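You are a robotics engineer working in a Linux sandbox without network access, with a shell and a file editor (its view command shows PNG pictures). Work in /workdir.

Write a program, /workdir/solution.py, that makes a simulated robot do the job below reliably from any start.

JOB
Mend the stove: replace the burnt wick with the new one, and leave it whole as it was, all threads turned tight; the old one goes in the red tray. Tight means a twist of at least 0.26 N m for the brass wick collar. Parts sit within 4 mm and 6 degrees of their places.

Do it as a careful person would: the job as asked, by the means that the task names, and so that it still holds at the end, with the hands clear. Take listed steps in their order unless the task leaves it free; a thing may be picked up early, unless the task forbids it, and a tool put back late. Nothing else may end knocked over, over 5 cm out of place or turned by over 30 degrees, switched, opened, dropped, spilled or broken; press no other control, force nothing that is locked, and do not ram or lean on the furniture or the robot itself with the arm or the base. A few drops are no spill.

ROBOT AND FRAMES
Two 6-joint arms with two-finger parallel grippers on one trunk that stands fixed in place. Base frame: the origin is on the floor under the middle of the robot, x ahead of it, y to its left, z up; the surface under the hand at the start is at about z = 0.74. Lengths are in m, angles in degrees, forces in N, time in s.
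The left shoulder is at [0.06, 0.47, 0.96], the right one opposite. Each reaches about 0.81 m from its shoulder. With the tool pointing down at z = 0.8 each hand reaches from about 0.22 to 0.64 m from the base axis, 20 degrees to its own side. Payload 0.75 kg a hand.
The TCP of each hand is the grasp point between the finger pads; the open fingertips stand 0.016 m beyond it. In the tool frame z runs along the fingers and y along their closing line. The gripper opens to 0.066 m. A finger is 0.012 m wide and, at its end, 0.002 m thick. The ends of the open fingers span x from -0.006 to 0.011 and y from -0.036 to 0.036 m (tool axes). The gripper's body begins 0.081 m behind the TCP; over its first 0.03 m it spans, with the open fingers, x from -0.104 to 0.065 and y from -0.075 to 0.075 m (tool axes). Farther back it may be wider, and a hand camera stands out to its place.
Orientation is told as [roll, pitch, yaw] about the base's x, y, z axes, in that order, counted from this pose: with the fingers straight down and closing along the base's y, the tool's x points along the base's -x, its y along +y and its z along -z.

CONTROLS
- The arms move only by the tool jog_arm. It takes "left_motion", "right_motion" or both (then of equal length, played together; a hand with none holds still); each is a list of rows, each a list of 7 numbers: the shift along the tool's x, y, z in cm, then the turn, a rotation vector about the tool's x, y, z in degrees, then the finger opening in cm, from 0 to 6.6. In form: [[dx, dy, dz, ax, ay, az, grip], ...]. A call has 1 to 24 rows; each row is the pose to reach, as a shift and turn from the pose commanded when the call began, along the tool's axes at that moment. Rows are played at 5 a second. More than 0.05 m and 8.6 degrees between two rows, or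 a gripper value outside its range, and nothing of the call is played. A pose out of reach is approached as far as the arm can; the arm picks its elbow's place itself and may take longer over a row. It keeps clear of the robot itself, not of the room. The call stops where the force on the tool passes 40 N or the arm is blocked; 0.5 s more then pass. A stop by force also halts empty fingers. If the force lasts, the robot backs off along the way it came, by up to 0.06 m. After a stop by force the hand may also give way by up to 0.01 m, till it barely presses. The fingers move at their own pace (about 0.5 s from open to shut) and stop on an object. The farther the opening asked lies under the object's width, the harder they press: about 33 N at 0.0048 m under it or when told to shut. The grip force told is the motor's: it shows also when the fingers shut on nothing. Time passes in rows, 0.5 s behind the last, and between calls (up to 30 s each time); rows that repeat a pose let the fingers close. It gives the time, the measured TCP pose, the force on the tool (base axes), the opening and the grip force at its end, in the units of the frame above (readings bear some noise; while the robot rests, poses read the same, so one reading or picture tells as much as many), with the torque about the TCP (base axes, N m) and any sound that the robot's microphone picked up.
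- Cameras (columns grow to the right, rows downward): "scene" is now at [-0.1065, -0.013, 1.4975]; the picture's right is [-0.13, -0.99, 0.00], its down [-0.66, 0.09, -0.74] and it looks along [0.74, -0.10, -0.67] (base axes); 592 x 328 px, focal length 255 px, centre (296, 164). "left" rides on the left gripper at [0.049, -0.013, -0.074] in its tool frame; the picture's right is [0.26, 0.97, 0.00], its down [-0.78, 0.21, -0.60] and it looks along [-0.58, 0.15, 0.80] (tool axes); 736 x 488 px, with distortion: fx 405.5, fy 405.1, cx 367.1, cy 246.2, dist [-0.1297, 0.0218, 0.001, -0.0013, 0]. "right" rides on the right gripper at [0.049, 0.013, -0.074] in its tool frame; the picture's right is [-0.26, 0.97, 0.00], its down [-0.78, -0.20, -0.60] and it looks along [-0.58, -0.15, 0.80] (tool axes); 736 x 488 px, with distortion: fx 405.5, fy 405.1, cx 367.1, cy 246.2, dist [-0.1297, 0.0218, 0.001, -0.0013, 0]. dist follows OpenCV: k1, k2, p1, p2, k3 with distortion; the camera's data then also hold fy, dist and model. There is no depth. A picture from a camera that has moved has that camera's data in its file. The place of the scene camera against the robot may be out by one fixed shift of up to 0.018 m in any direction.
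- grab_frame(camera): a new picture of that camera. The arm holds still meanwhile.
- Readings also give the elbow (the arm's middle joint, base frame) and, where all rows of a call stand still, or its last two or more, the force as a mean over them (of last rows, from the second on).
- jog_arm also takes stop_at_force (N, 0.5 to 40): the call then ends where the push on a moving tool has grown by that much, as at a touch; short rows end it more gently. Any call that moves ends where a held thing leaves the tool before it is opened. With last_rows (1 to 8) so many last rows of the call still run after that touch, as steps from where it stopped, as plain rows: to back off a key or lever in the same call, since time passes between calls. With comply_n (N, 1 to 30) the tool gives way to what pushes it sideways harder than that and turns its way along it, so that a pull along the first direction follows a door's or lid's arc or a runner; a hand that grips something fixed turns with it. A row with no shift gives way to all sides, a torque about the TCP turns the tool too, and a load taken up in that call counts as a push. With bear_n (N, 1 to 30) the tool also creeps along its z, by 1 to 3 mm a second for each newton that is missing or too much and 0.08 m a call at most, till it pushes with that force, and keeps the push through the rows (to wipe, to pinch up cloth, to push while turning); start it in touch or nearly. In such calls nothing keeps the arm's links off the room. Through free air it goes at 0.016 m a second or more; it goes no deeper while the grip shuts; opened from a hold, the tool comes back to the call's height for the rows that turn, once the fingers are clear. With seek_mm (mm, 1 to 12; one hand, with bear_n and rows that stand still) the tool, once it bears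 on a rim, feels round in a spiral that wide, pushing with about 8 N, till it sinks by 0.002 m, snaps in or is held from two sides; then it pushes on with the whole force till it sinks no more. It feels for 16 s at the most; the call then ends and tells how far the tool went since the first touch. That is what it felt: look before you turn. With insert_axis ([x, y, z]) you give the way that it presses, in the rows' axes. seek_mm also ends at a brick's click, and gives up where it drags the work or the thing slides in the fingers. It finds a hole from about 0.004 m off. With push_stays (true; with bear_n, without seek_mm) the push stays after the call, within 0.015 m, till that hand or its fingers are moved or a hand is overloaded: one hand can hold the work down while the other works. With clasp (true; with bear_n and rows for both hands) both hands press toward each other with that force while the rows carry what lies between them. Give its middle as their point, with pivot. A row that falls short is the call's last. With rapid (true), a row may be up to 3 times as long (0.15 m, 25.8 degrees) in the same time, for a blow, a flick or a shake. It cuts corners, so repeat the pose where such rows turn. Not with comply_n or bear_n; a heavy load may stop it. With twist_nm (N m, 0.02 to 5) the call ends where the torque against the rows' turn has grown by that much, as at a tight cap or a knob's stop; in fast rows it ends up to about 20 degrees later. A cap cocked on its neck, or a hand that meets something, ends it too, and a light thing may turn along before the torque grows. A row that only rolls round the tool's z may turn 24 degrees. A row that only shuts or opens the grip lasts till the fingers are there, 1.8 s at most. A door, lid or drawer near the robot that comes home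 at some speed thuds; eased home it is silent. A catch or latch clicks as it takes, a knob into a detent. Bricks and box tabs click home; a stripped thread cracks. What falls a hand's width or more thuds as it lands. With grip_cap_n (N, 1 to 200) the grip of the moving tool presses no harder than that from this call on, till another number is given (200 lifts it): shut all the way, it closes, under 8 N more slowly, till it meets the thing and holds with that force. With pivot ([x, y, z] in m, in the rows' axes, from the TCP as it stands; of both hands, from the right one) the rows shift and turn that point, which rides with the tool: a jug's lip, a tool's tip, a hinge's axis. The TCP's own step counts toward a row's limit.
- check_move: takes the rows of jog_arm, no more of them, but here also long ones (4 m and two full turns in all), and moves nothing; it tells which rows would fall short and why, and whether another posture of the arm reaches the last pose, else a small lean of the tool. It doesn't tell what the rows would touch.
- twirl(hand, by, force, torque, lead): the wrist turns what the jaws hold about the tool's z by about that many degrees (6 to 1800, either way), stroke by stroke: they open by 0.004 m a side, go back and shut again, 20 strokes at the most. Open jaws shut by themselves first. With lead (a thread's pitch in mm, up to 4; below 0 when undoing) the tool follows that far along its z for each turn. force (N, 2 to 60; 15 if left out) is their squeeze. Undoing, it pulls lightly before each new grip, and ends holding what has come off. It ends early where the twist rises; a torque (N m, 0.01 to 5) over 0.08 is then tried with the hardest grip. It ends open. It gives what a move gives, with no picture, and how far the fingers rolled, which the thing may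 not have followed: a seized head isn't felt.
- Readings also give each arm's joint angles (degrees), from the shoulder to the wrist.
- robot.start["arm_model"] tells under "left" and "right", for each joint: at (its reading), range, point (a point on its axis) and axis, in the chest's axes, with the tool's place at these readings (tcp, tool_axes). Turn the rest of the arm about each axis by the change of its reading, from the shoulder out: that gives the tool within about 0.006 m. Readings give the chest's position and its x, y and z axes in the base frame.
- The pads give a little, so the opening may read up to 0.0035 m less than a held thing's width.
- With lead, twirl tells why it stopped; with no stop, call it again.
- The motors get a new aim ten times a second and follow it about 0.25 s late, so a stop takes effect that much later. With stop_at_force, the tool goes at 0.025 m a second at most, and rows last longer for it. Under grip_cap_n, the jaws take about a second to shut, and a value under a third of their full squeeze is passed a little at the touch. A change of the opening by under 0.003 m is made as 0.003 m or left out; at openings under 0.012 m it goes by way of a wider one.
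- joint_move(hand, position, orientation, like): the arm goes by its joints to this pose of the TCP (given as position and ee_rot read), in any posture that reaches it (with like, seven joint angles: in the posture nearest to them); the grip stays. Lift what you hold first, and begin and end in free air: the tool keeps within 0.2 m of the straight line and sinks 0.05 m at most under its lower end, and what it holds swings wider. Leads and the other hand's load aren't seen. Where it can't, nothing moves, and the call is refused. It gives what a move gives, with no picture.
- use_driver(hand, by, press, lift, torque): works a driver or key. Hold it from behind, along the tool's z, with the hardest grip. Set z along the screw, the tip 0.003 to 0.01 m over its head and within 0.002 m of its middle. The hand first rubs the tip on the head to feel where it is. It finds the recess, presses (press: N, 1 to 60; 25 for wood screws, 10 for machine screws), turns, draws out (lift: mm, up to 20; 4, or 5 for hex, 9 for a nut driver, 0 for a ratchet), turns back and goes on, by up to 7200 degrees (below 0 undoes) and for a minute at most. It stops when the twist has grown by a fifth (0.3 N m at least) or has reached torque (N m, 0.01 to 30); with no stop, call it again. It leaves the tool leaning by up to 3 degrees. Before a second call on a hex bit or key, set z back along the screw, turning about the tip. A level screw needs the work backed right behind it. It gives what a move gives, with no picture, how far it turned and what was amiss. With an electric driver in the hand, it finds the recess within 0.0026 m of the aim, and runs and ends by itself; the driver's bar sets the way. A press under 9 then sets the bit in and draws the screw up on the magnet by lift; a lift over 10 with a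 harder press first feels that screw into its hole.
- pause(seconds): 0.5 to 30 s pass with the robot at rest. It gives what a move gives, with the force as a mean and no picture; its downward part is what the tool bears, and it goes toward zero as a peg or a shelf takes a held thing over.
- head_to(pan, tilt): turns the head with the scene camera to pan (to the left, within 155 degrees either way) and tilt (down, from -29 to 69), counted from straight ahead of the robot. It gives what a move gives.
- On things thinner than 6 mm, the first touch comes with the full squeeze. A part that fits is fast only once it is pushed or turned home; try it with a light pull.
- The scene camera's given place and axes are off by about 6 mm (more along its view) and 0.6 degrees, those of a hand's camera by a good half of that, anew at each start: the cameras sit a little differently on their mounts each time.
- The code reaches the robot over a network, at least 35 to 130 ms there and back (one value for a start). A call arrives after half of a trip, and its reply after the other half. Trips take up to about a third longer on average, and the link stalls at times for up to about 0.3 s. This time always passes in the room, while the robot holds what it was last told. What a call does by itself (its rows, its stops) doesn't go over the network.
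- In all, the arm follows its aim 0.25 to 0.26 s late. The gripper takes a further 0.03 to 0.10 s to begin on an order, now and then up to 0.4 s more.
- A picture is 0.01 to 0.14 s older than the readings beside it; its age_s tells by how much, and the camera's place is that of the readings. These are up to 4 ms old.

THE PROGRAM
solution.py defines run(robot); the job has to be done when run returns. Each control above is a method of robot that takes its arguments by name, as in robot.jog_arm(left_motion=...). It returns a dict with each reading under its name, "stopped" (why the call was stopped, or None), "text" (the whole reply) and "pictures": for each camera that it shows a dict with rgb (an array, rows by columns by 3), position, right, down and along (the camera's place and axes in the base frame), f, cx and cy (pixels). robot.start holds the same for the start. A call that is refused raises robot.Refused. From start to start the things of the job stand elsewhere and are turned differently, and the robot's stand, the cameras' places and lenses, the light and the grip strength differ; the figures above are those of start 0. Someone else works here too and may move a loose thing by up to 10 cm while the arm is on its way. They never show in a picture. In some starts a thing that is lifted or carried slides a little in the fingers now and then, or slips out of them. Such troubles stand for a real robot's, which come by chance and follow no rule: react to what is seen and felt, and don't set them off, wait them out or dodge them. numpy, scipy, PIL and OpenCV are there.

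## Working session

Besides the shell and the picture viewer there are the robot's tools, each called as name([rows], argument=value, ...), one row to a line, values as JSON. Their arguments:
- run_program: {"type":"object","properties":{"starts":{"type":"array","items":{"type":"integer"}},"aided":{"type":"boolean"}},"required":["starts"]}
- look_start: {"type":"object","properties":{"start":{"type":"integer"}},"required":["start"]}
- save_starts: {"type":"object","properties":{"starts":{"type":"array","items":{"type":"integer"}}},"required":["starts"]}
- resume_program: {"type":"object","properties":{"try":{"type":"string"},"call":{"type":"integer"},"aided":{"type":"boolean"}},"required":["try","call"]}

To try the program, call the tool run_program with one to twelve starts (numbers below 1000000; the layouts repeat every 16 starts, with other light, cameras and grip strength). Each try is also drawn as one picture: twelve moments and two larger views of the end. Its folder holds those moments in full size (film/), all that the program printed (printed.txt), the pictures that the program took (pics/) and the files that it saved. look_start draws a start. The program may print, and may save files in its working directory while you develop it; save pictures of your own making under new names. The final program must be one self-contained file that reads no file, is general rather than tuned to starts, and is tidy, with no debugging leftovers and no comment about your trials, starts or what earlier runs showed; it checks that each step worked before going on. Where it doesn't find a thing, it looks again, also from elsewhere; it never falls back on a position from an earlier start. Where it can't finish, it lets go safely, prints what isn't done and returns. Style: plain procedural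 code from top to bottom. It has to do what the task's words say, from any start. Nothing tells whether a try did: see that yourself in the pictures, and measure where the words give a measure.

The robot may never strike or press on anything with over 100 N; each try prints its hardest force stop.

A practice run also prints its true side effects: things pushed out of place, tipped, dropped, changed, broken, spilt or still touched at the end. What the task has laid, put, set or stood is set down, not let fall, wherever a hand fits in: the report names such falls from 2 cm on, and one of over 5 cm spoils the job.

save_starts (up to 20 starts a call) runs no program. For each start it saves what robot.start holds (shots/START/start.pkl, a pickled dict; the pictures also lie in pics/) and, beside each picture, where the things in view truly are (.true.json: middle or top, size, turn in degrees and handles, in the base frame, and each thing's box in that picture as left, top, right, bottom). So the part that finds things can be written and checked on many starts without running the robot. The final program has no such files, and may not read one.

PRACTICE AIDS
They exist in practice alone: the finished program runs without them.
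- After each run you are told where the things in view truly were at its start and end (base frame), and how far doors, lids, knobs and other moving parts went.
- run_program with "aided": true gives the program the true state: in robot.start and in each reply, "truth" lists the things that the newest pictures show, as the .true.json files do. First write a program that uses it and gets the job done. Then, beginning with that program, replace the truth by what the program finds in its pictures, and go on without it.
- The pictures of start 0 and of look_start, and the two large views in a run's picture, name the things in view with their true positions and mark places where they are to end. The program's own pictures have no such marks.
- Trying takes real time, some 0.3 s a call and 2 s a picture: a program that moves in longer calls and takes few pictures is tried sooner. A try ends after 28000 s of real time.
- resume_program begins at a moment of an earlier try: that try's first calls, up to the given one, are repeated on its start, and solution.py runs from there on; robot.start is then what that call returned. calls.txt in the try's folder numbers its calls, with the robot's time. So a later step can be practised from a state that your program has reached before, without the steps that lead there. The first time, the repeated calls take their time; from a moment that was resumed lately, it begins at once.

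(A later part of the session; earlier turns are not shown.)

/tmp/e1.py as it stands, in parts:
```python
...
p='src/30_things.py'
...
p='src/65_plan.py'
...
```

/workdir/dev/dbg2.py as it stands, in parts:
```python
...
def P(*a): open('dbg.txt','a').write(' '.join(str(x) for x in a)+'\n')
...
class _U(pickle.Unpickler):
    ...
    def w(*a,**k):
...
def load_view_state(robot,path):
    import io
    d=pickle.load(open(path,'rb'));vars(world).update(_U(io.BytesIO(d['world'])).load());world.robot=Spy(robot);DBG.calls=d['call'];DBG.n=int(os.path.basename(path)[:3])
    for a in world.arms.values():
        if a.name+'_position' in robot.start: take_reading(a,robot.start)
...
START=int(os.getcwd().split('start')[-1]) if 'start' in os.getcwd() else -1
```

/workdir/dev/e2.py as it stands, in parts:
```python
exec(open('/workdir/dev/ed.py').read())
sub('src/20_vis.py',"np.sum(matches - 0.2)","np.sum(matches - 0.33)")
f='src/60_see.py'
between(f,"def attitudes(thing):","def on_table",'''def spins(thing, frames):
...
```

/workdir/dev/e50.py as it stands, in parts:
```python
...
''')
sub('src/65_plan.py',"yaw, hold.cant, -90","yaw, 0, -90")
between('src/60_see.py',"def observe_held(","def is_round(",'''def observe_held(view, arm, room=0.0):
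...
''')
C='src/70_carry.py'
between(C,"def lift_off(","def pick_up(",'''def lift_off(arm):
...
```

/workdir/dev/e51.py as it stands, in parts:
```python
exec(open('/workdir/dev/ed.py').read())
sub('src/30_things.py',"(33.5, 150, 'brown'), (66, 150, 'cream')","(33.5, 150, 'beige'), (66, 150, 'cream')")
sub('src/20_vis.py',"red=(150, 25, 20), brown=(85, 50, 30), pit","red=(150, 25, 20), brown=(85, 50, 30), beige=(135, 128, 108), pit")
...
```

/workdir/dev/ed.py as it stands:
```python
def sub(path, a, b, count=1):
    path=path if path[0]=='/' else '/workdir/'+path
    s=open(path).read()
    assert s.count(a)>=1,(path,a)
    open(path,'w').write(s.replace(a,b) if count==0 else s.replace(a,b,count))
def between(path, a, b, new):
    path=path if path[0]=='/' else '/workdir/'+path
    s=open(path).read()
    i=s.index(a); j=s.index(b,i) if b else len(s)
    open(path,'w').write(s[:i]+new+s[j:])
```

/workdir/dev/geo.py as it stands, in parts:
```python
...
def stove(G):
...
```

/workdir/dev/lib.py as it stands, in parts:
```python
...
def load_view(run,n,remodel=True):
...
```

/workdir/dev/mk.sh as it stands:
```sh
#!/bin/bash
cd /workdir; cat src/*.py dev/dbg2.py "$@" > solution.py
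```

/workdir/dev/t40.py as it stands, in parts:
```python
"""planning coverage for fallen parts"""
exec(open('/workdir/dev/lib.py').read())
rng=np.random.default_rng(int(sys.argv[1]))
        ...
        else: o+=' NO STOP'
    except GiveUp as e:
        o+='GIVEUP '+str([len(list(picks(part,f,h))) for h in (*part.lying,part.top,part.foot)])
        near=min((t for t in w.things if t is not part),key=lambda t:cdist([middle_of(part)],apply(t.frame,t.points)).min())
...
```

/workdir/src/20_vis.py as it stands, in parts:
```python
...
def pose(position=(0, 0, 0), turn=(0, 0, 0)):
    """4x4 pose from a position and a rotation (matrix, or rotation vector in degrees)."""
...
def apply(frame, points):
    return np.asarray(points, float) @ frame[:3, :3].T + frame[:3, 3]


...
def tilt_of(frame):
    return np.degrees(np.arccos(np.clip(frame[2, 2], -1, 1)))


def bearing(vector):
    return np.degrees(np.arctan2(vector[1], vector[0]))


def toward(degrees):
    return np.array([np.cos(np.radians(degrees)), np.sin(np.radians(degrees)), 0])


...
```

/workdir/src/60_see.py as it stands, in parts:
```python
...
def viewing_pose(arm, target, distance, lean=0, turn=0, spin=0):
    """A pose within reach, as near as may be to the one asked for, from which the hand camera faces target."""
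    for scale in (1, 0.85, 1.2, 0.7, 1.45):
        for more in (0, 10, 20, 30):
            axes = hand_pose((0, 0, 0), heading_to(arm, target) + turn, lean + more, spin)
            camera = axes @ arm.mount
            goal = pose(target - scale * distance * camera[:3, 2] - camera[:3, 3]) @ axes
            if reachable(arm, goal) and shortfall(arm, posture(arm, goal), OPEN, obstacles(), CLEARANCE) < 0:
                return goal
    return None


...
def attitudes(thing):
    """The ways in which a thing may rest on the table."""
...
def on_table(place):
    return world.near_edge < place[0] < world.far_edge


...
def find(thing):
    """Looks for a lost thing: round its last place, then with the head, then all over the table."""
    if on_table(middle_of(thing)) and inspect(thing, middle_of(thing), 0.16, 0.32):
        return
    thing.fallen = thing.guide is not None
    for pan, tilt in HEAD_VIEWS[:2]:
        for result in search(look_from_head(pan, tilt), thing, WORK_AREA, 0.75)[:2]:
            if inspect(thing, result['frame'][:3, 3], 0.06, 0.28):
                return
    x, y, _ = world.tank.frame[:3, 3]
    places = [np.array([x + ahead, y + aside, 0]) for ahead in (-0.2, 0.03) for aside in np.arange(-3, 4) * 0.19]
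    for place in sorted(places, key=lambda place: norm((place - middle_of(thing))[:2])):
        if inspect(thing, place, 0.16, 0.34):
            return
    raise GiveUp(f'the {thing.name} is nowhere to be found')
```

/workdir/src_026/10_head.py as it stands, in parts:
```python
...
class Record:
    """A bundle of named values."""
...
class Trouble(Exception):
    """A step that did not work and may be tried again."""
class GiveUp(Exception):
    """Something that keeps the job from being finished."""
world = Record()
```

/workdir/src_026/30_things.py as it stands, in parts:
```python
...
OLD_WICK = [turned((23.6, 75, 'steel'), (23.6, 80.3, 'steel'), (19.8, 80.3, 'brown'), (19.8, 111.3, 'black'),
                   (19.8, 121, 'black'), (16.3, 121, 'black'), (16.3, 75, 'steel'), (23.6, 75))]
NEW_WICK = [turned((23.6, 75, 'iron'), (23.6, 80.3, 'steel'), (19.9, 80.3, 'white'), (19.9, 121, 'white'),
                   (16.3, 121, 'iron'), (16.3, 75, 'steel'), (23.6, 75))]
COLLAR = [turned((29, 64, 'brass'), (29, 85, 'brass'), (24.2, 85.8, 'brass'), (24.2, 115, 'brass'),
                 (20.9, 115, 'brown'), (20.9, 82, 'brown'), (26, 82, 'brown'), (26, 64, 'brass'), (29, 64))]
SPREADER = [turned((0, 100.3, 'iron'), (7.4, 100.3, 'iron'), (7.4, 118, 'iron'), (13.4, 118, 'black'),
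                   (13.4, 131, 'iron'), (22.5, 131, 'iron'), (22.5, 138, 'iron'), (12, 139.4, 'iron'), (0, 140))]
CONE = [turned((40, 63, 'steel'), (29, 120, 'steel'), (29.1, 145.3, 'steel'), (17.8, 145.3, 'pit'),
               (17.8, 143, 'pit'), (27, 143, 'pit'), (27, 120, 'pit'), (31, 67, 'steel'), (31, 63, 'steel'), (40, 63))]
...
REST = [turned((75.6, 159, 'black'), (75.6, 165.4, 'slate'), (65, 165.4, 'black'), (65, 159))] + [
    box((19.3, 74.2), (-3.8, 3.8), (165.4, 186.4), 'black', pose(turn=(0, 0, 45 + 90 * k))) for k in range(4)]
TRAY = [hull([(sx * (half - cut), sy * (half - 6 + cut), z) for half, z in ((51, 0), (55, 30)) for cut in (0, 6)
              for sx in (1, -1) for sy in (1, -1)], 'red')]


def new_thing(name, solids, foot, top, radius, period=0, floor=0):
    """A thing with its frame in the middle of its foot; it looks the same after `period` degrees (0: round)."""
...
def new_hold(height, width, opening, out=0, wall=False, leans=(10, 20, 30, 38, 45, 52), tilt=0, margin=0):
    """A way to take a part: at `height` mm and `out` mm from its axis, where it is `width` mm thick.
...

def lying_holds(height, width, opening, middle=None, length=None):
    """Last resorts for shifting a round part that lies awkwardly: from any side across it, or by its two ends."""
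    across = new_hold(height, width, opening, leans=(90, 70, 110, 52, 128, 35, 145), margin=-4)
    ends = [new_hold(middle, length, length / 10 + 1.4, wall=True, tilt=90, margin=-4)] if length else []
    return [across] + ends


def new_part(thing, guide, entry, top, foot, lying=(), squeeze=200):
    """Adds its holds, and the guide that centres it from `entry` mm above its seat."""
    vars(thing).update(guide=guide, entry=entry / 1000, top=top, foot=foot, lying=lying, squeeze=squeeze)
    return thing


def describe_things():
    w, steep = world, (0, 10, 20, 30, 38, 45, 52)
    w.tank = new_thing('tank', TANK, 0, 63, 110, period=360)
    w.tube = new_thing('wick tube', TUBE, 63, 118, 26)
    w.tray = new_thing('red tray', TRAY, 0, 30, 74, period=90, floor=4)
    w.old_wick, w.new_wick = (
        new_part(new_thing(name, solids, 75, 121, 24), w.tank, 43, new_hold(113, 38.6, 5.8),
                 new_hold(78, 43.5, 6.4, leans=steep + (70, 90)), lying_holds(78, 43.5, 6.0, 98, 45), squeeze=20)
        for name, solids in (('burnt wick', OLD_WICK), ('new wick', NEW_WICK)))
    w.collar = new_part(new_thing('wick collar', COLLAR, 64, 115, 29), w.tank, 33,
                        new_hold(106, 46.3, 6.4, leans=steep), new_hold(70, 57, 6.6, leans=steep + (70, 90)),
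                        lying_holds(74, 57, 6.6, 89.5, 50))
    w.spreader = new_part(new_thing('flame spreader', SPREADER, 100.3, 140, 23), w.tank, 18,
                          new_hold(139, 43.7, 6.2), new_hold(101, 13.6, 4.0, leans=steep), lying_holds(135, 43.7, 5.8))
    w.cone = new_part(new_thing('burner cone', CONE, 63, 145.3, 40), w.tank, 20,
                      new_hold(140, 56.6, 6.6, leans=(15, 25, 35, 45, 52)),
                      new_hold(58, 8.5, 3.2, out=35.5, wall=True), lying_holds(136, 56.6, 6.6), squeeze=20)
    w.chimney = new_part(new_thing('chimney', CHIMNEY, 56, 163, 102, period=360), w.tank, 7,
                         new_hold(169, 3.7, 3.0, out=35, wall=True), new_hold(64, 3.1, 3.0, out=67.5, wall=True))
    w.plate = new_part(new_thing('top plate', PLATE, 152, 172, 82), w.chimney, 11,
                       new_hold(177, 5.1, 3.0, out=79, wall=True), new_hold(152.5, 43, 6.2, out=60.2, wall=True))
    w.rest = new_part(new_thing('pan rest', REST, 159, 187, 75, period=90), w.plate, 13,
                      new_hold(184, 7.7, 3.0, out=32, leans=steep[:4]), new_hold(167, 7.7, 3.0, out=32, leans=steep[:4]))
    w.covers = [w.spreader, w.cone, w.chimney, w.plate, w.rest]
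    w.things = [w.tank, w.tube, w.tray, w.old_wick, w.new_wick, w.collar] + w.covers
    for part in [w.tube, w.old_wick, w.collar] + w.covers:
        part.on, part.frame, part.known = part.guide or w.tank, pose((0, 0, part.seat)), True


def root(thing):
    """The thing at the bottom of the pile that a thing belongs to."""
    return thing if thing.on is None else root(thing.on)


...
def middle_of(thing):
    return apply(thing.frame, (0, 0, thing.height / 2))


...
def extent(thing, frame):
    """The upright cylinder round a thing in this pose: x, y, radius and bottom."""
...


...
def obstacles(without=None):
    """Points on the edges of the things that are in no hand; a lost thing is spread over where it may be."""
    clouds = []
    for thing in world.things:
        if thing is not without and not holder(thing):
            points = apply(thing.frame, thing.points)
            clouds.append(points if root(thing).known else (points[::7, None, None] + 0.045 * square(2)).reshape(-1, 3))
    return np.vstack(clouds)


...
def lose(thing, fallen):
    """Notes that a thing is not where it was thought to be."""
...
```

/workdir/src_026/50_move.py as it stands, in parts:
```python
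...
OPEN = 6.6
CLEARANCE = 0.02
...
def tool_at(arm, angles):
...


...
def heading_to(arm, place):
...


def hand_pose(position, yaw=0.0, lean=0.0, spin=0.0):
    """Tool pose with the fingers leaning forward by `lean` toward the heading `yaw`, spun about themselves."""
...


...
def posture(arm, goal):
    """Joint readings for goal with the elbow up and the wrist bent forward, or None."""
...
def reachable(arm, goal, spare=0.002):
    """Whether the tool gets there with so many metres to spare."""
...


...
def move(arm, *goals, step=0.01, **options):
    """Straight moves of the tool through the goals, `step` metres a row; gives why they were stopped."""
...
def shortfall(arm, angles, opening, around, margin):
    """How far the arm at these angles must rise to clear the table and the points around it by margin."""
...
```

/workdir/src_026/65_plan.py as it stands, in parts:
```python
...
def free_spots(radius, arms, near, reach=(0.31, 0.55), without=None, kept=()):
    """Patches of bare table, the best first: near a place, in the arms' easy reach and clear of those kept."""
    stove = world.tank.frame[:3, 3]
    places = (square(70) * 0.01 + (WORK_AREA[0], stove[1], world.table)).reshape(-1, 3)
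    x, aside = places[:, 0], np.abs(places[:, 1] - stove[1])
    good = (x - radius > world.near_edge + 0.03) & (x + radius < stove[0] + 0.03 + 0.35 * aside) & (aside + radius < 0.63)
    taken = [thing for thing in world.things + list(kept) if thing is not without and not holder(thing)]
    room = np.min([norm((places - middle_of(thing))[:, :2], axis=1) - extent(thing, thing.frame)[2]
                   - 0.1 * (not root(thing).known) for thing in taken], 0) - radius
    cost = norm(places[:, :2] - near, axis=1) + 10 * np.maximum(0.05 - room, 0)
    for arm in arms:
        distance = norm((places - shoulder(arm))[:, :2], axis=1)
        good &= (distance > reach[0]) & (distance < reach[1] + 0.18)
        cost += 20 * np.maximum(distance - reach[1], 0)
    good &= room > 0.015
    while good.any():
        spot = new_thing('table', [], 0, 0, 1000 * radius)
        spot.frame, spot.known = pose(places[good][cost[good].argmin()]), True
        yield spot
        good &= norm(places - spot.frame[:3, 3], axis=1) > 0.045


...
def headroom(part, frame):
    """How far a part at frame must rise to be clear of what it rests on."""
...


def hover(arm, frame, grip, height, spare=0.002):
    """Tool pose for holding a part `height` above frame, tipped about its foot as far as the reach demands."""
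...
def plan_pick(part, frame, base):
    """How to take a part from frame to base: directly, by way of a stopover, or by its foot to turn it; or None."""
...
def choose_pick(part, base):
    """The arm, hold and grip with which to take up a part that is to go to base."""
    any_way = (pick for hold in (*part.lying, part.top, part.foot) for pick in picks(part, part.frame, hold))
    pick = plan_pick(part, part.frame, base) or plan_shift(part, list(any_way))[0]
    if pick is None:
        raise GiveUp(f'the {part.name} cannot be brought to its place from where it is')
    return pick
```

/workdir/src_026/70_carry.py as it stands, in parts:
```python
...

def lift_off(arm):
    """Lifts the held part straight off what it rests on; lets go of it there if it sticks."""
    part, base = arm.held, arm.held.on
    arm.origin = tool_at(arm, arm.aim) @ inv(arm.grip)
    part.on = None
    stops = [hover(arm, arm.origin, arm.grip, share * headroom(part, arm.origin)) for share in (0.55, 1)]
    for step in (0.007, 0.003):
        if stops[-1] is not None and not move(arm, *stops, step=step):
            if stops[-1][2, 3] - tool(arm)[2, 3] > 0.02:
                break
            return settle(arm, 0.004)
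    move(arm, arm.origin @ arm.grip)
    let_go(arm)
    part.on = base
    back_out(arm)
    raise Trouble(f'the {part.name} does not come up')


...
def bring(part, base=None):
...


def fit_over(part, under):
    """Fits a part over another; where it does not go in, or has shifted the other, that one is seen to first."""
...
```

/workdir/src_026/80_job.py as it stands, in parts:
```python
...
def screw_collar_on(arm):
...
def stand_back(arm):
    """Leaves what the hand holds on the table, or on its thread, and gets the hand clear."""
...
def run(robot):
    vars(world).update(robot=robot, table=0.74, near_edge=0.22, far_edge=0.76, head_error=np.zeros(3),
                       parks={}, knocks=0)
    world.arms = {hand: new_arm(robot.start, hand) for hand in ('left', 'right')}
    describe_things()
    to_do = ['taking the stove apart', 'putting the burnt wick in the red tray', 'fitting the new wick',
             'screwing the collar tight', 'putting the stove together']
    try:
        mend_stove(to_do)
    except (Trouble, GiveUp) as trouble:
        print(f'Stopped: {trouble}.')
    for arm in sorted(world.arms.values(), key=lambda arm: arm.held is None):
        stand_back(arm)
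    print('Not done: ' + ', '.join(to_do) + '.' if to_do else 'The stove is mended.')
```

View /workdir/pics/m.png

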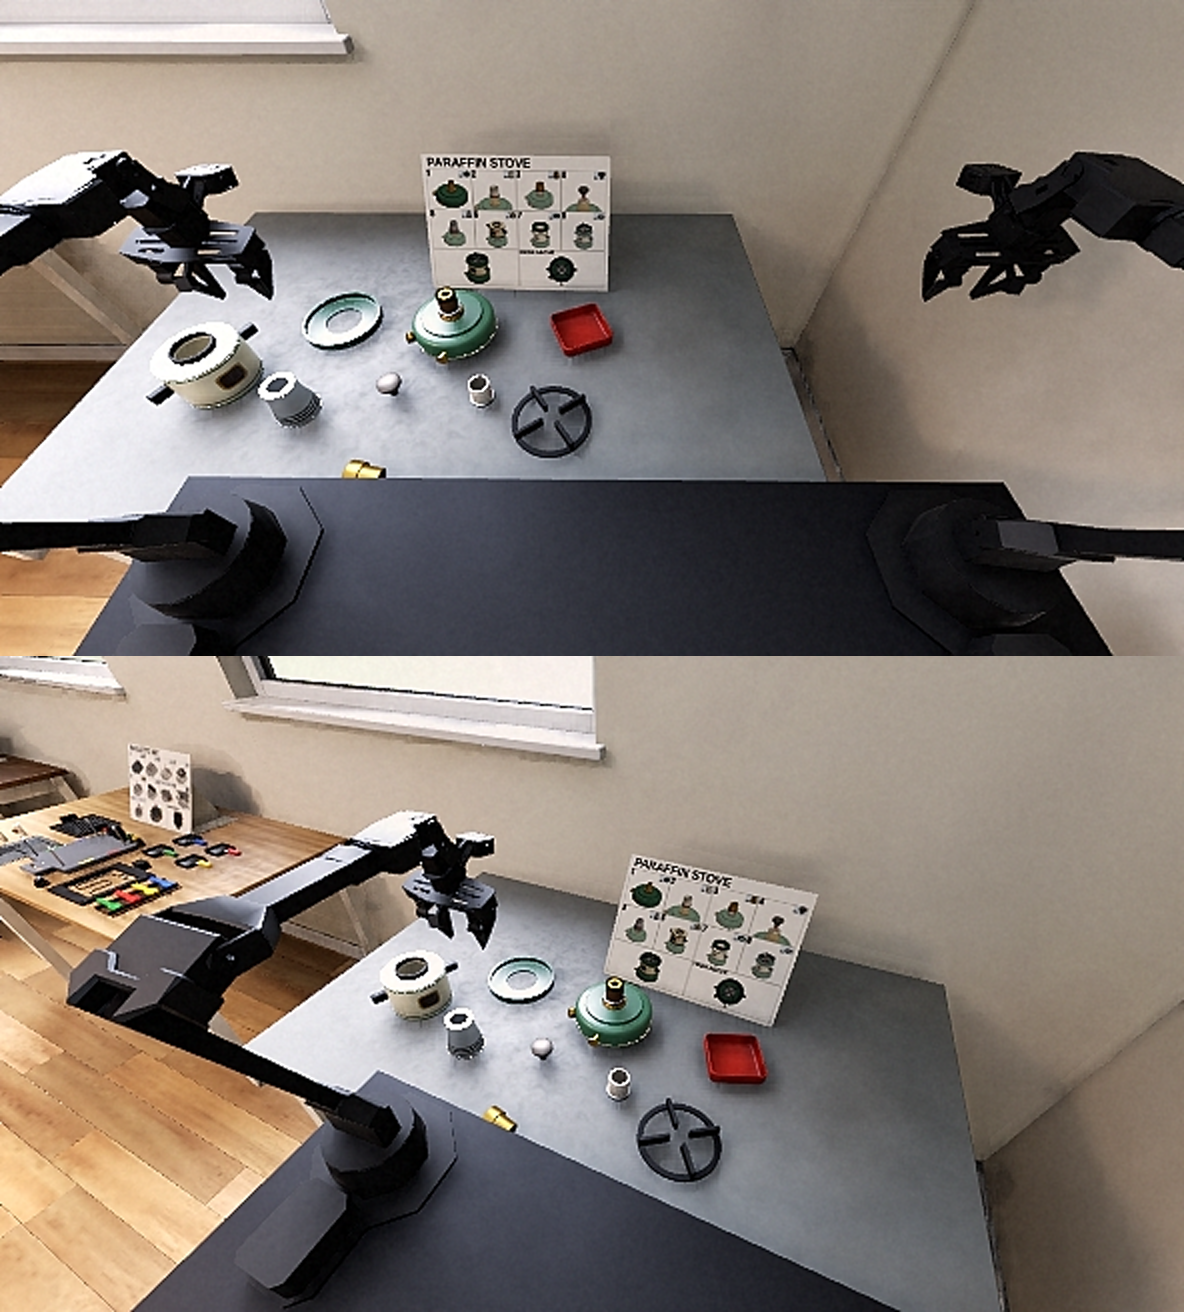

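```bash
cd /workdir && cat > dev/e3.py <<'E'
exec(open('/workdir/dev/ed.py').read())
f='src/30_things.py'
between(f,"def lying_holds(","def new_part",'''def across(height, width, opening):
    """A last resort for shifting a round part that lies awkwardly: across it, from any side."""
    return new_hold(height, width, opening, leans=(90, 70, 110, 52, 128, 35, 145), margin=-4)


def by_ends(middle, length):
    """The same, by its two ends."""
    return new_hold(middle, length, length / 10 + 1.4, wall=True, tilt=90, margin=-4)


''')
between(f,"    w.old_wick, w.new_wick = (","    w.chimney =",'''    w.old_wick, w.new_wick = (
        new_part(new_thing(name, solids, 75, 121, 24), w.tank, 43, new_hold(113, 38.6, 5.8),
                 new_hold(78, 43.5, 6.4, leans=steep + (70, 90)),
                 [across(78, 43.5, 6.0), across(110, 38.6, 5.4), by_ends(98, 45)], squeeze=20)
        for name, solids in (('burnt wick', OLD_WICK), ('new wick', NEW_WICK)))
    w.collar = new_part(new_thing('wick collar', COLLAR, 64, 115, 29), w.tank, 33,
                        new_hold(106, 46.3, 6.4, leans=steep), new_hold(70, 57, 6.6, leans=steep + (70, 90)),
                        [across(74, 57, 6.6), across(102, 46.3, 6.0), by_ends(89.5, 50)])
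    w.spreader = new_part(new_thing('flame spreader', SPREADER, 100.3, 140, 23), w.tank, 18,
                          new_hold(139, 43.7, 6.2), new_hold(101, 13.6, 4.0, leans=steep), [across(135, 43.7, 5.8)])
    w.cone = new_part(new_thing('burner cone', CONE, 63, 145.3, 40), w.tank, 20,
                      new_hold(140, 56.6, 6.6, leans=(15, 25, 35, 45, 52)),
                      new_hold(58, 8.5, 3.2, out=35.5, wall=True), [across(136, 56.6, 6.6)], squeeze=20)
''')
sub(f,'''    w.rest = new_part(new_thing('pan rest', REST, 159, 187, 75, period=90), w.plate, 13,
                      new_hold(184, 7.7, 3.0, out=32, leans=steep[:4]), new_hold(167, 7.7, 3.0, out=32, leans=steep[:4]))
''','''    w.rest = new_part(new_thing('pan rest', REST, 159, 187, 75, period=90), w.plate, 13,
                      *(new_hold(height, 7.7, 3.0, out=32, leans=steep) for height in (184, 167)))
''')
sub(f,'''              for sx in (1, -1) for sy in (1, -1)], 'red')]
''','''              for sx in (1, -1) for sy in (1, -1)], 'red')]
STAND = np.linspace((0.173, -0.58, 0.885), (0.173, 0.58, 0.885), 100)    # the front edge of the robot's own stand (m)
''')
sub(f,'''    """Points on the edges of the things that are in no hand; a lost thing is spread over where it may be."""
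    clouds = []
''','''    """Points on the edges of the things that are in no hand; a lost thing is spread over where it may be."""
    clouds = [STAND]
''')
f='src/60_see.py'
between(f,"    for scale in (1, 0.85, 1.2, 0.7, 1.45):","    return None",'''    for scale, more in product((1, 0.85, 1.2, 0.7, 1.45), (0, 10, 20, 30, -15, -30, -45)):
        axes = hand_pose((0, 0, 0), heading_to(arm, target) + turn, lean + more, spin)
        camera = axes @ arm.mount
        eye = target - scale * distance * camera[:3, 2]
        goal = pose(eye - camera[:3, 3]) @ axes
        hidden = np.interp(STAND[0, 2], (target[2], eye[2]), (target[0], eye[0])) < STAND[0, 0] + 0.02
        if not hidden and reachable(arm, goal) and shortfall(arm, posture(arm, goal), OPEN, obstacles(), CLEARANCE) < 0:
            return goal
''')
sub(f,"    return world.near_edge < place[0] < world.far_edge","    return STAND[0, 0] < place[0] < world.far_edge")
sub(f,"for ahead in (-0.2, 0.03) for aside","for ahead in (-0.3, -0.15, 0.03) for aside")
sub(f,'''    places = [np.array([x + ahead, y + aside, 0]) for ahead in (-0.3, -0.15, 0.03) for aside in np.arange(-3, 4) * 0.19]
''','''    places = [np.array([ahead, y + aside, 0]) for ahead in np.linspace(STAND[0, 0] + 0.07, x + 0.03, 3)
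              for aside in np.arange(-3, 4) * 0.19]
''')
f='src/65_plan.py'
sub(f,'''    good = (x - radius > world.near_edge + 0.03) & (x + radius < stove[0] + 0.03 + 0.35 * aside) & (aside + radius < 0.63)
''','''    good = (x - radius > STAND[0, 0] + 0.077) & (x + radius < stove[0] + 0.03 + 0.35 * aside) & (aside + radius < 0.63)
''')
sub(f,'''        raise GiveUp(f'the {part.name} cannot be brought to its place from where it is')
''','''        lose(root(part), fallen=root(part).fallen)
        raise Trouble(f'the {part.name} cannot be taken where it seems to be')
''')
sub('src/80_job.py',"table=0.74, near_edge=0.22, far_edge=0.76, head_error=np.zeros(3),\n                       parks={}, knocks=0)","table=0.74, far_edge=0.76, head_error=np.zeros(3), parks={}, knocks=0)")
f='src/70_carry.py'
between(f,"def lift_off(arm):","    for step in (0.007",'''def way_out(part):
    """Where to draw a fallen part before it is lifted: away from anything tall that it lies against."""
    around, middle = obstacles(part), middle_of(part)
    _, _, radius, bottom = extent(part, part.frame)
    tall = around[(norm((around - middle)[:, :2], axis=1) < radius) & (around[:, 2] > middle[2] + 0.02)]
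    if not part.fallen or bottom > world.table + 0.005 or not len(tall):
        return np.eye(4)
    return pose(0.035 * toward(bearing(middle - tall.mean(0))) + (0, 0, 0.008))


def lift_off(arm):
    """Lifts the held part off what it rests on; lets go of it there if it sticks."""
    part, base = arm.held, arm.held.on
    arm.origin = tool_at(arm, arm.aim) @ inv(arm.grip)
    part.on = None
    for start in (way_out(part) @ arm.origin, arm.origin):
        stops = [hover(arm, start, arm.grip, share * headroom(part, start)) for share in (0, 0.55, 1)]
        if all(stop is not None for stop in stops):
            break
    stops = stops[1:] if np.allclose(start, arm.origin) else stops
''')
E
python dev/e3.py; sed -n '/^def lift_off/,/^def pick_up/p' src/70_carry.py; grep -n near_edge src/*.py dev/sim.py
```

```text
def lift_off(arm):
    """Lifts the held part off what it rests on; lets go of it there if it sticks."""
    part, base = arm.held, arm.held.on
    arm.origin = tool_at(arm, arm.aim) @ inv(arm.grip)
    part.on = None
    for start in (way_out(part) @ arm.origin, arm.origin):
        stops = [hover(arm, start, arm.grip, share * headroom(part, start)) for share in (0, 0.55, 1)]
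        if all(stop is not None for stop in stops):
            break
    stops = stops[1:] if np.allclose(start, arm.origin) else stops
    for step in (0.007, 0.003):
        if stops[-1] is not None and not move(arm, *stops, step=step):
            if stops[-1][2, 3] - tool(arm)[2, 3] > 0.02:
                break
            return settle(arm, 0.004)
    move(arm, arm.origin @ arm.grip)
    let_go(arm)
    part.on = base
    back_out(arm)
    raise Trouble(f'the {part.name} does not come up')


def pick_up(arm, part, hold, grip):
```

```bash
cd /workdir && export OMP_NUM_THREADS=1 OPENBLAS_NUM_THREADS=1 && cat > dev/e4.py <<'E'
exec(open('/workdir/dev/ed.py').read())
f='src/70_carry.py'
between(f,"def way_out(part):","    for step in (0.007",'''def draw_clear(arm, part):
    """Draws a fallen part away from anything tall that it lies against, so that it cannot hook on when lifted."""
    around, middle = obstacles(part), middle_of(part)
    _, _, radius, bottom = extent(part, part.frame)
    tall = around[(norm((around - middle)[:, :2], axis=1) < radius) & (around[:, 2] > middle[2] + 0.02)]
    if bottom < world.table + 0.005 and len(tall):
        frame = pose(0.035 * toward(bearing(middle - tall.mean(0)))) @ arm.origin
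        if all(hover(arm, frame, arm.grip, height) is not None for height in (0.008, headroom(part, frame))):
            move(arm, hover(arm, frame, arm.grip, 0.008), step=0.005)
            arm.origin = frame


def lift_off(arm):
    """Lifts the held part straight off what it rests on; lets go of it there if it sticks."""
    part, base = arm.held, arm.held.on
    arm.origin = tool_at(arm, arm.aim) @ inv(arm.grip)
    part.on = None
    if part.fallen:
        draw_clear(arm, part)
    stops = [hover(arm, arm.origin, arm.grip, share * headroom(part, arm.origin)) for share in (0.55, 1)]
''')
sub('dev/t40.py','except GiveUp as e','except (GiveUp,Trouble) as e')
sub('dev/t40.py',"o+='GIVEUP '","part.known=True;o+='GIVEUP '")
E
python dev/e4.py; cat > dev/t73.py <<'E'
exec(open('/workdir/dev/lib.py').read())
def load(run,n):
    v=load_view(run,n);describe=world.things
    keep=dict(vars(world));old={t.name:t for t in describe}
    w2=Record();import copy
    describe_things()
    for t in world.things:
        for k in('top','foot','lying'):
            if hasattr(t,k): setattr(old[t.name],k,getattr(t,k))
    vars(world).update(keep);return v
def report(part,base):
    f=part.frame
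    try:
        arm,hold,grip=choose_pick(part,base)
        return f"{arm.name} {part.lying.index(hold) if hold in part.lying else 'top' if hold is part.top else 'foot'} direct {bool(plan_pick(part,f,base))} wl {180-tilt_of(f@grip):.0f} q {posture(arm,f@grip).round()}"
    except Trouble as e: part.known=True;return 'NONE'
v=load('026_start33',41);p=world.new_wick;p.known=True;print(middle_of(p));print('33',report(p,world.tank))
for run,n,name,c in(('026_start101',36,'collar',(0.202,0.374)),('026_start100',90,'cone',(0.208,0.549))):
    v=load(run,n);p=getattr(world,name);p.known=True
    print(run,[viewing_pose(world.worker,np.r_[c,0.77],0.28,turn=t) is not None for t in(0,-50,50,-25,25)])
    for way in attitudes(p)[2::2]:
        p.frame=pose((*c,world.table))@way
        p.frame[0,3]+=max(0,0.174-apply(p.frame,p.points)[:,0].min())
        print(name,round(bearing(p.frame[:,2])),report(p,p.guide),flush=True)
E
python dev/t73.py
```

```text
[0.5339 0.1508 0.798 ]
33 left 0 direct False wl 33 q [ 33.  37.  94.  -3.  17. -64.]
026_start101 [True, False, True, True, True]
collar 0 left top direct True wl 47 q [  18.   33.  124.   13.   74. -170.]
collar 40 left top direct True wl 47 q [ -0.  31. 133.  31.  65.  14.]
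collar 80 left 1 direct False wl 41 q [  3.  26. 138.  29.  59.  62.]
collar 120 left foot direct True wl 49 q [ 36.  36. 117.  -1.  80. -38.]
collar 160 left foot direct True wl 51 q [ 27.  37. 116.   4.  82.   5.]
collar -160 left foot direct True wl 36 q [ 11.  25. 133.  20.  61.  16.]
collar -120 left foot direct True wl 49 q [ -1.  31. 132.  28.  68.  53.]
collar -80 left 1 direct False wl 41 q [ 36.  31. 124.  -0.  70. -46.]
collar -40 left top direct True wl 47 q [ 36.  36. 118.  -4.  78.   0.]
026_start100 [True, True, True, True, True]
cone 0 left top direct True wl 53 q [-13.  38. 117. -11.  75.  -1.]
cone 40 left 0 direct False wl 8 q [-30.  12. 144.   3.  30.  13.]
cone 80 left top direct True wl 53 q [-56.  36. 123.  20.  70.  14.]
cone 120 left foot direct True wl 53 q [ 15.  26. 135. -20.  68. -41.]
cone 160 left foot direct True wl 53 q [   2.   29.  126.  -32.   71. -153.]
cone -160 left foot direct True wl 42 q [ -16.   24.  126.  -22.   66. -143.]
cone -120 left foot direct True wl 53 q [ -41.   32.  119.   -1.   80. -138.]
cone -80 left top direct True wl 59 q [ 20.  36. 135. -33.  65. 144.]
cone -40 left top direct True wl 53 q [  8.  35. 126. -27.  67.  -6.]
```

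```bash
cd /workdir && ls dev/x*.py; tail -n 30 dev/x3.py; for r in 33:40 100:69 101:33 104:9 105:86; do s=${r%%:*}; n=${r##*:}; grep -m1 "look $n " runs/026_start$s/dbg.txt; done; sed -n 24,28p runs/026_start104/calls.txt | cut -c1-150; grep -c . runs/026_start105/calls.txt; grep -n "grab_frame" runs/026_start104/calls.txt | cut -c1-100 | tail -3
```

```text
dev/x1.py
dev/x2.py
dev/x3.py
dev/x4.py
def flip(part):
    F=pose((0,0,part.height),(180,0,0))
    part.solids=moved(F,part.solids);part.points=apply(F,part.points);part.frame=part.frame@F
    part.top,part.foot=part.foot,part.top
    for h in(part.top,part.foot): h.height=2*part.seat+part.height-h.height
    part.fallen=True
def both_ways(part):
    P('######## FLIP',part.name)
    flip(part)
    try: bring(part)
    finally: flip(part)
    P('######## BACK',part.name)
    lose(part,True);bring(part)
_take0=take
def take(arm,part,hold):
    set_fingers(arm,0,200 if hold.wall else part.squeeze);P('   WIDTH',part.name,round(hold.height*1000),arm.gap,'expected',hold.width)
    if 0.0006<arm.gap<2*hold.width+0.003 and arm.gap>0.7*hold.width-0.002: hold.width=arm.gap
    _take0(arm,part,hold)
def mend_stove(to_do):
    w=world;get_ready()
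    which={0:[w.rest],1:[w.plate],2:[w.chimney],3:[w.cone],7:[w.spreader],8:[w.new_wick],9:[w.collar]}[START]
    if which==[w.new_wick]: return both_ways(w.new_wick)
    for part in reversed(w.covers):
        bring(part)
        if part in which: return both_ways(part)
    unscrew_collar(w.worker);bring(w.collar);both_ways(w.collar)
      look 40 left call 207
      look 69 left call 393
      look 33 left call 184
      look 9 left call 26
      look 86 left call 518
24 67.9 s pause
25 71.2 s jog_arm
26 71.2 s grab_frame
27 83.2 s jog_arm
28 83.3 s grab_frame
573
18:18 56.1 s grab_frame
26:26 71.2 s grab_frame
28:28 83.3 s grab_frame
```

```bash
cd /workdir && cat > dev/x5.py <<'E'

# ---- resume from a saved view (dev only)
def refresh():
    keep=dict(vars(world));old={t.name:t for t in world.things};describe_things()
    for t in world.things:
        for k in('top','foot','lying','solids','points'):
            if hasattr(t,k): setattr(old[t.name],k,getattr(t,k))
    vars(world).update(keep)
def run(robot):
    src,n,first,count=RESUME[START]
    describe_things();load_view_state(robot,f'/workdir/runs/{src}/v/{n:03d}.pkl');refresh();w=world
    steps=[lambda p=p:bring(p) for p in reversed([w.collar]+w.covers)]+[lambda:bring(w.old_wick,w.tray),lambda:bring(w.new_wick,w.tank),lambda:screw_collar_on(w.worker),lambda:bring(w.spreader,w.tank)]+[lambda p=p,u=u:fit_over(p,u) for u,p in zip(w.covers,w.covers[1:])]
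    try:
        for s in steps[first:first+count]: s()
        print('DONE')
    except (Trouble,GiveUp) as e: print('Stopped',e)
    except Exception: P(traceback.format_exc());raise
    for arm in sorted(world.arms.values(), key=lambda arm: arm.held is None): stand_back(arm)
E
cat > dev/r5.py <<'E'
RESUME={33:('026_start33',40,7,1),100:('026_start100',69,10,1),101:('026_start101',33,5,1),104:('026_start104',9,0,1),105:('026_start105',86,13,1)}
E
bash dev/mk.sh dev/r5.py dev/x5.py; sed -i 's/far_edge=0.76/far_edge=0.76/' dev/sim.py
```

```text
(no output)
```

resume_program(try="026_start104", call=26, aided=true)

```text
start 104: the program ran to its end; ended at 135 s after 20 calls; force stops 0; side effects: none; picture: runs/027_start104/film.png
truly, at the start (base frame, m): new wick middle [0.348, 0.071, 0.763], turned -36.0 degrees; flame spreader middle [0.55, 0.3, 0.86], turned -90.0 degrees; burner cone middle [0.55, 0.3, 0.844], turned -90.0 degrees; stove chimney middle [0.55, 0.3, 0.85], turned -90.0 degrees; stove top plate middle [0.55, 0.3, 0.902], turned -90.0 degrees; iron pan rest middle [0.55, 0.3, 0.913], turned -90.0 degrees; stove scrap top [0.552, 0.035, 0.744], turned -113.0 degrees; red tray middle [0.552, 0.035, 0.755], turned -113.0 degrees; paraffin stove tank middle [0.538, 0.301, 0.799], turned -90.0 degrees
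truly, at the end (base frame, m): new wick middle [0.348, 0.071, 0.763], turned -36.0 degrees; flame spreader middle [0.55, 0.3, 0.86], turned -90.0 degrees; burner cone middle [0.55, 0.3, 0.844], turned -90.0 degrees; stove chimney middle [0.548, 0.301, 0.85], turned -90.0 degrees; stove top plate middle [0.547, 0.301, 0.902], turned -90.0 degrees; iron pan rest middle [0.578, 0.54, 0.754], turned -37.0 degrees; stove scrap top [0.552, 0.035, 0.744], turned -113.0 degrees; paraffin stove tank middle [0.538, 0.301, 0.799], turned -90.0 degrees
DONE
```

resume_program(try="026_start33", call=207, aided=true)

```text
start 33: the program ran to its end; ended at 710 s after 106 calls; force stops 0; side effects: none; picture: runs/028_start33/film.png
truly, at the start (base frame, m): new wick middle [0.537, 0.062, 0.763], turned 105.0 degrees; flame spreader middle [0.55, 0.25, 0.86], turned -90.0 degrees; burner cone middle [0.55, 0.25, 0.844], turned -90.0 degrees; stove chimney middle [0.55, 0.25, 0.85], turned -90.0 degrees; stove top plate middle [0.55, 0.25, 0.902], turned -90.0 degrees; iron pan rest middle [0.55, 0.25, 0.913], turned -90.0 degrees; stove scrap top [0.359, -0.046, 0.744], turned -51.0 degrees; red tray middle [0.359, -0.046, 0.755], turned -51.0 degrees; paraffin stove tank middle [0.539, 0.251, 0.799], turned -90.0 degrees
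truly, at the end (base frame, m): new wick middle [0.549, 0.251, 0.838], turned -35.0 degrees; flame spreader middle [0.39, 0.338, 0.76], turned -90.0 degrees; burner cone middle [0.463, 0.429, 0.781], turned -72.0 degrees; stove chimney middle [0.396, 0.647, 0.794], turned -28.0 degrees; stove top plate middle [0.619, 0.731, 0.75], turned -37.0 degrees; iron pan rest middle [0.599, 0.52, 0.754], turned -39.0 degrees; brass wick collar middle [0.36, 0.238, 0.765], turned -127.0 degrees; burnt wick middle [0.361, -0.049, 0.767], turned -128.0 degrees; stove scrap top [0.359, -0.046, 0.744], turned -51.0 degrees; paraffin stove tank middle [0.539, 0.251, 0.799], turned -90.0 degrees
Trying again: the new wick cannot be taken where it seems to be.
Trying again: the new wick cannot be taken where it seems to be.
Trying again: the new wick cannot be taken where it seems to be.
DONE
```

resume_program(try="026_start101", call=184, aided=true)

```text
start 101: the program ran to its end; ended at 977 s after 272 calls; force stops 0; side effects: none; picture: runs/029_start101/film.png
truly, at the start (base frame, m): new wick middle [0.387, 0.225, 0.763], turned 14.0 degrees; flame spreader middle [0.55, 0.3, 0.86], turned -90.0 degrees; burner cone middle [0.55, 0.3, 0.844], turned -90.0 degrees; stove chimney middle [0.55, 0.3, 0.85], turned -90.0 degrees; stove top plate middle [0.55, 0.3, 0.902], turned -90.0 degrees; iron pan rest middle [0.55, 0.3, 0.913], turned -90.0 degrees; stove scrap top [0.547, 0.028, 0.744], turned 112.0 degrees; red tray middle [0.547, 0.028, 0.755], turned 112.0 degrees; paraffin stove tank middle [0.538, 0.301, 0.799], turned -90.0 degrees
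truly, at the end (base frame, m): new wick middle [0.382, 0.216, 0.763], turned 18.0 degrees; flame spreader middle [0.39, 0.392, 0.76], turned -82.0 degrees; burner cone middle [0.35, 0.561, 0.781], turned -60.0 degrees; stove chimney middle [0.419, 0.742, 0.794], turned -26.0 degrees; stove top plate middle [0.578, 0.562, 0.75], turned -55.0 degrees; iron pan rest middle [0.33, 0.078, 0.754], turned -101.0 degrees; brass wick collar middle [0.201, 0.365, 0.767], turned 179.0 degrees; burnt wick middle [0.549, 0.299, 0.838], turned -88.0 degrees; stove scrap top [0.547, 0.028, 0.744], turned 112.0 degrees; paraffin stove tank middle [0.538, 0.301, 0.799], turned -91.0 degrees
Trying again: the fingers did not close on the wick collar as they should.
Trying again: the fingers did not close on the wick collar as they should.
Trying again: the fingers did not close on the wick collar as they should.
Trying again: the fingers did not close on the wick collar as they should.
Trying again: the fingers did not close on the wick collar as they should.
Trying again: the fingers did not close on the wick collar as they should.
Trying again: the fingers did not close on the wick collar as they should.
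Trying again: the fingers did not close on the wick collar as they should.
Trying again: the fingers did not close on the wick collar as they should.
Trying again: the fingers did not close on the wick collar as they should.
Trying again: the fingers did not close on the wick collar as they should.
Trying again: the fingers did not close on the wick collar as they should.
Trying again: the fingers did not close on the wick collar as they should.
Trying again: the fingers did not close on the wick collar as they should.
Trying again: the fingers did not close on the wick collar as they should.
Trying again: the fingers did not close on the wick collar as they should.
Trying again: the fingers did not close on the wick collar as they should.
Trying again: the fingers did not close on the wick collar as they should.
Trying again: the fingers did not close on the wick collar as they should.
Trying again: the fingers did not close on the wick collar as they should.
Trying again: the fingers did not close on the wick collar as they should.
Trying again: the fingers did not close on the wick collar as they should.
Trying again: the fingers did not close on the wick collar as they should.
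Trying again: the fingers did not close on the wick collar as they should.
Trying again: the fingers did not close on the wick collar as they should.
Trying again: the fingers did not close on the wick collar as they should.
Trying again: the fingers did not close on the wick collar as they should.
Trying again: the fingers did not close on the wick collar as they should.
Trying again: the fingers did not close on the wick collar as they should.
Stopped the wick collar could not be brought to its place
```

resume_program(try="026_start105", call=518, aided=true)

```text
start 105: the program ran to its end; ended at 1200 s after 37 calls; force stops 0; side effects: none; picture: runs/030_start105/film.png
truly, at the start (base frame, m): new wick middle [0.398, 0.026, 0.763], turned 147.0 degrees; flame spreader middle [0.55, 0.2, 0.86], turned -90.0 degrees; burner cone middle [0.55, 0.2, 0.844], turned -90.0 degrees; stove chimney middle [0.55, 0.2, 0.85], turned -90.0 degrees; stove top plate middle [0.55, 0.2, 0.902], turned -90.0 degrees; iron pan rest middle [0.55, 0.2, 0.913], turned -90.0 degrees; stove scrap top [0.581, 0.015, 0.744], turned 88.0 degrees
truly, at the end (base frame, m): flame spreader middle [0.549, 0.2, 0.86], turned -94.0 degrees; burner cone middle [0.55, 0.201, 0.844], turned -97.0 degrees; stove chimney middle [0.549, 0.199, 0.85], turned -90.0 degrees; stove top plate middle [0.55, 0.199, 0.902], turned -76.0 degrees; iron pan rest middle [0.551, 0.198, 0.913], turned -93.0 degrees; burnt wick middle [0.582, 0.011, 0.767], turned -63.0 degrees; stove scrap top [0.581, 0.014, 0.744], turned 88.0 degrees; paraffin stove tank middle [0.538, 0.202, 0.799], turned -92.0 degrees
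DONE
```

resume_program(try="026_start100", call=393, aided=true)

```text
start 100: the program ran to its end; ended at 1987 s after 316 calls; force stops 0; side effects: none; picture: runs/031_start100/film.png
truly, at the start (base frame, m): new wick middle [0.459, 0.044, 0.763], turned -76.0 degrees; flame spreader middle [0.55, 0.3, 0.86], turned -90.0 degrees; burner cone middle [0.55, 0.3, 0.844], turned -90.0 degrees; stove chimney middle [0.55, 0.3, 0.85], turned -90.0 degrees; stove top plate middle [0.55, 0.3, 0.902], turned -90.0 degrees; iron pan rest middle [0.55, 0.3, 0.913], turned -90.0 degrees; stove scrap top [0.604, -0.051, 0.744], turned -88.0 degrees; red tray middle [0.604, -0.051, 0.755], turned -88.0 degrees
truly, at the end (base frame, m): flame spreader middle [0.549, 0.298, 0.86], turned -89.0 degrees; burner cone middle [0.208, 0.548, 0.774], turned -6.0 degrees; stove chimney middle [0.403, 0.702, 0.794], turned -25.0 degrees; stove top plate middle [0.631, 0.738, 0.75], turned -28.0 degrees; iron pan rest middle [0.579, 0.54, 0.754], turned -37.0 degrees; brass wick collar middle [0.548, 0.299, 0.829], turned -61.0 degrees; burnt wick middle [0.605, -0.049, 0.767], turned -128.0 degrees; stove scrap top [0.607, -0.049, 0.744], turned -88.0 degrees; paraffin stove tank middle [0.537, 0.301, 0.799], turned -93.0 degrees
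Trying again: the left arm was stopped on its way.
Trying again: the burner cone is not where it should be.
Stopped the burner cone is nowhere to be found
```

```bash
cd /workdir; wc -l src/*.py; ls runs | tail -20; cat dev/mk.sh; cat dev/cut.sh
```

```text
   35 src/10_head.py
  327 src/20_vis.py
  165 src/30_things.py
   44 src/40_kin.py
  306 src/50_move.py
  519 src/60_see.py
  196 src/65_plan.py
  298 src/70_carry.py
  193 src/80_job.py
 2083 total
025_start37
025_start38
025_start39
026_start100
026_start101
026_start102
026_start103
026_start104
026_start105
026_start29
026_start32
026_start33
026_start34
026_start35
026_start36
027_start104
028_start33
029_start101
030_start105
031_start100
#!/bin/bash
cd /workdir; cat src/*.py dev/dbg2.py "$@" > solution.py
#!/bin/bash
# usage: cut.sh run from-pattern to-pattern
awk -v a="$2" -v b="$3" 'index($0,a){f=1} f&&b!=""&&index($0,b)&&!index($0,a){exit} f' /workdir/runs/$1/dbg.txt | sed -e 's/  */ /g' -e 's/\[ /[/g' -e 's/left,//' -e 's/,\.//g' -e 's/ real [0-9]*//' | cut -c1-${4:-190}
```

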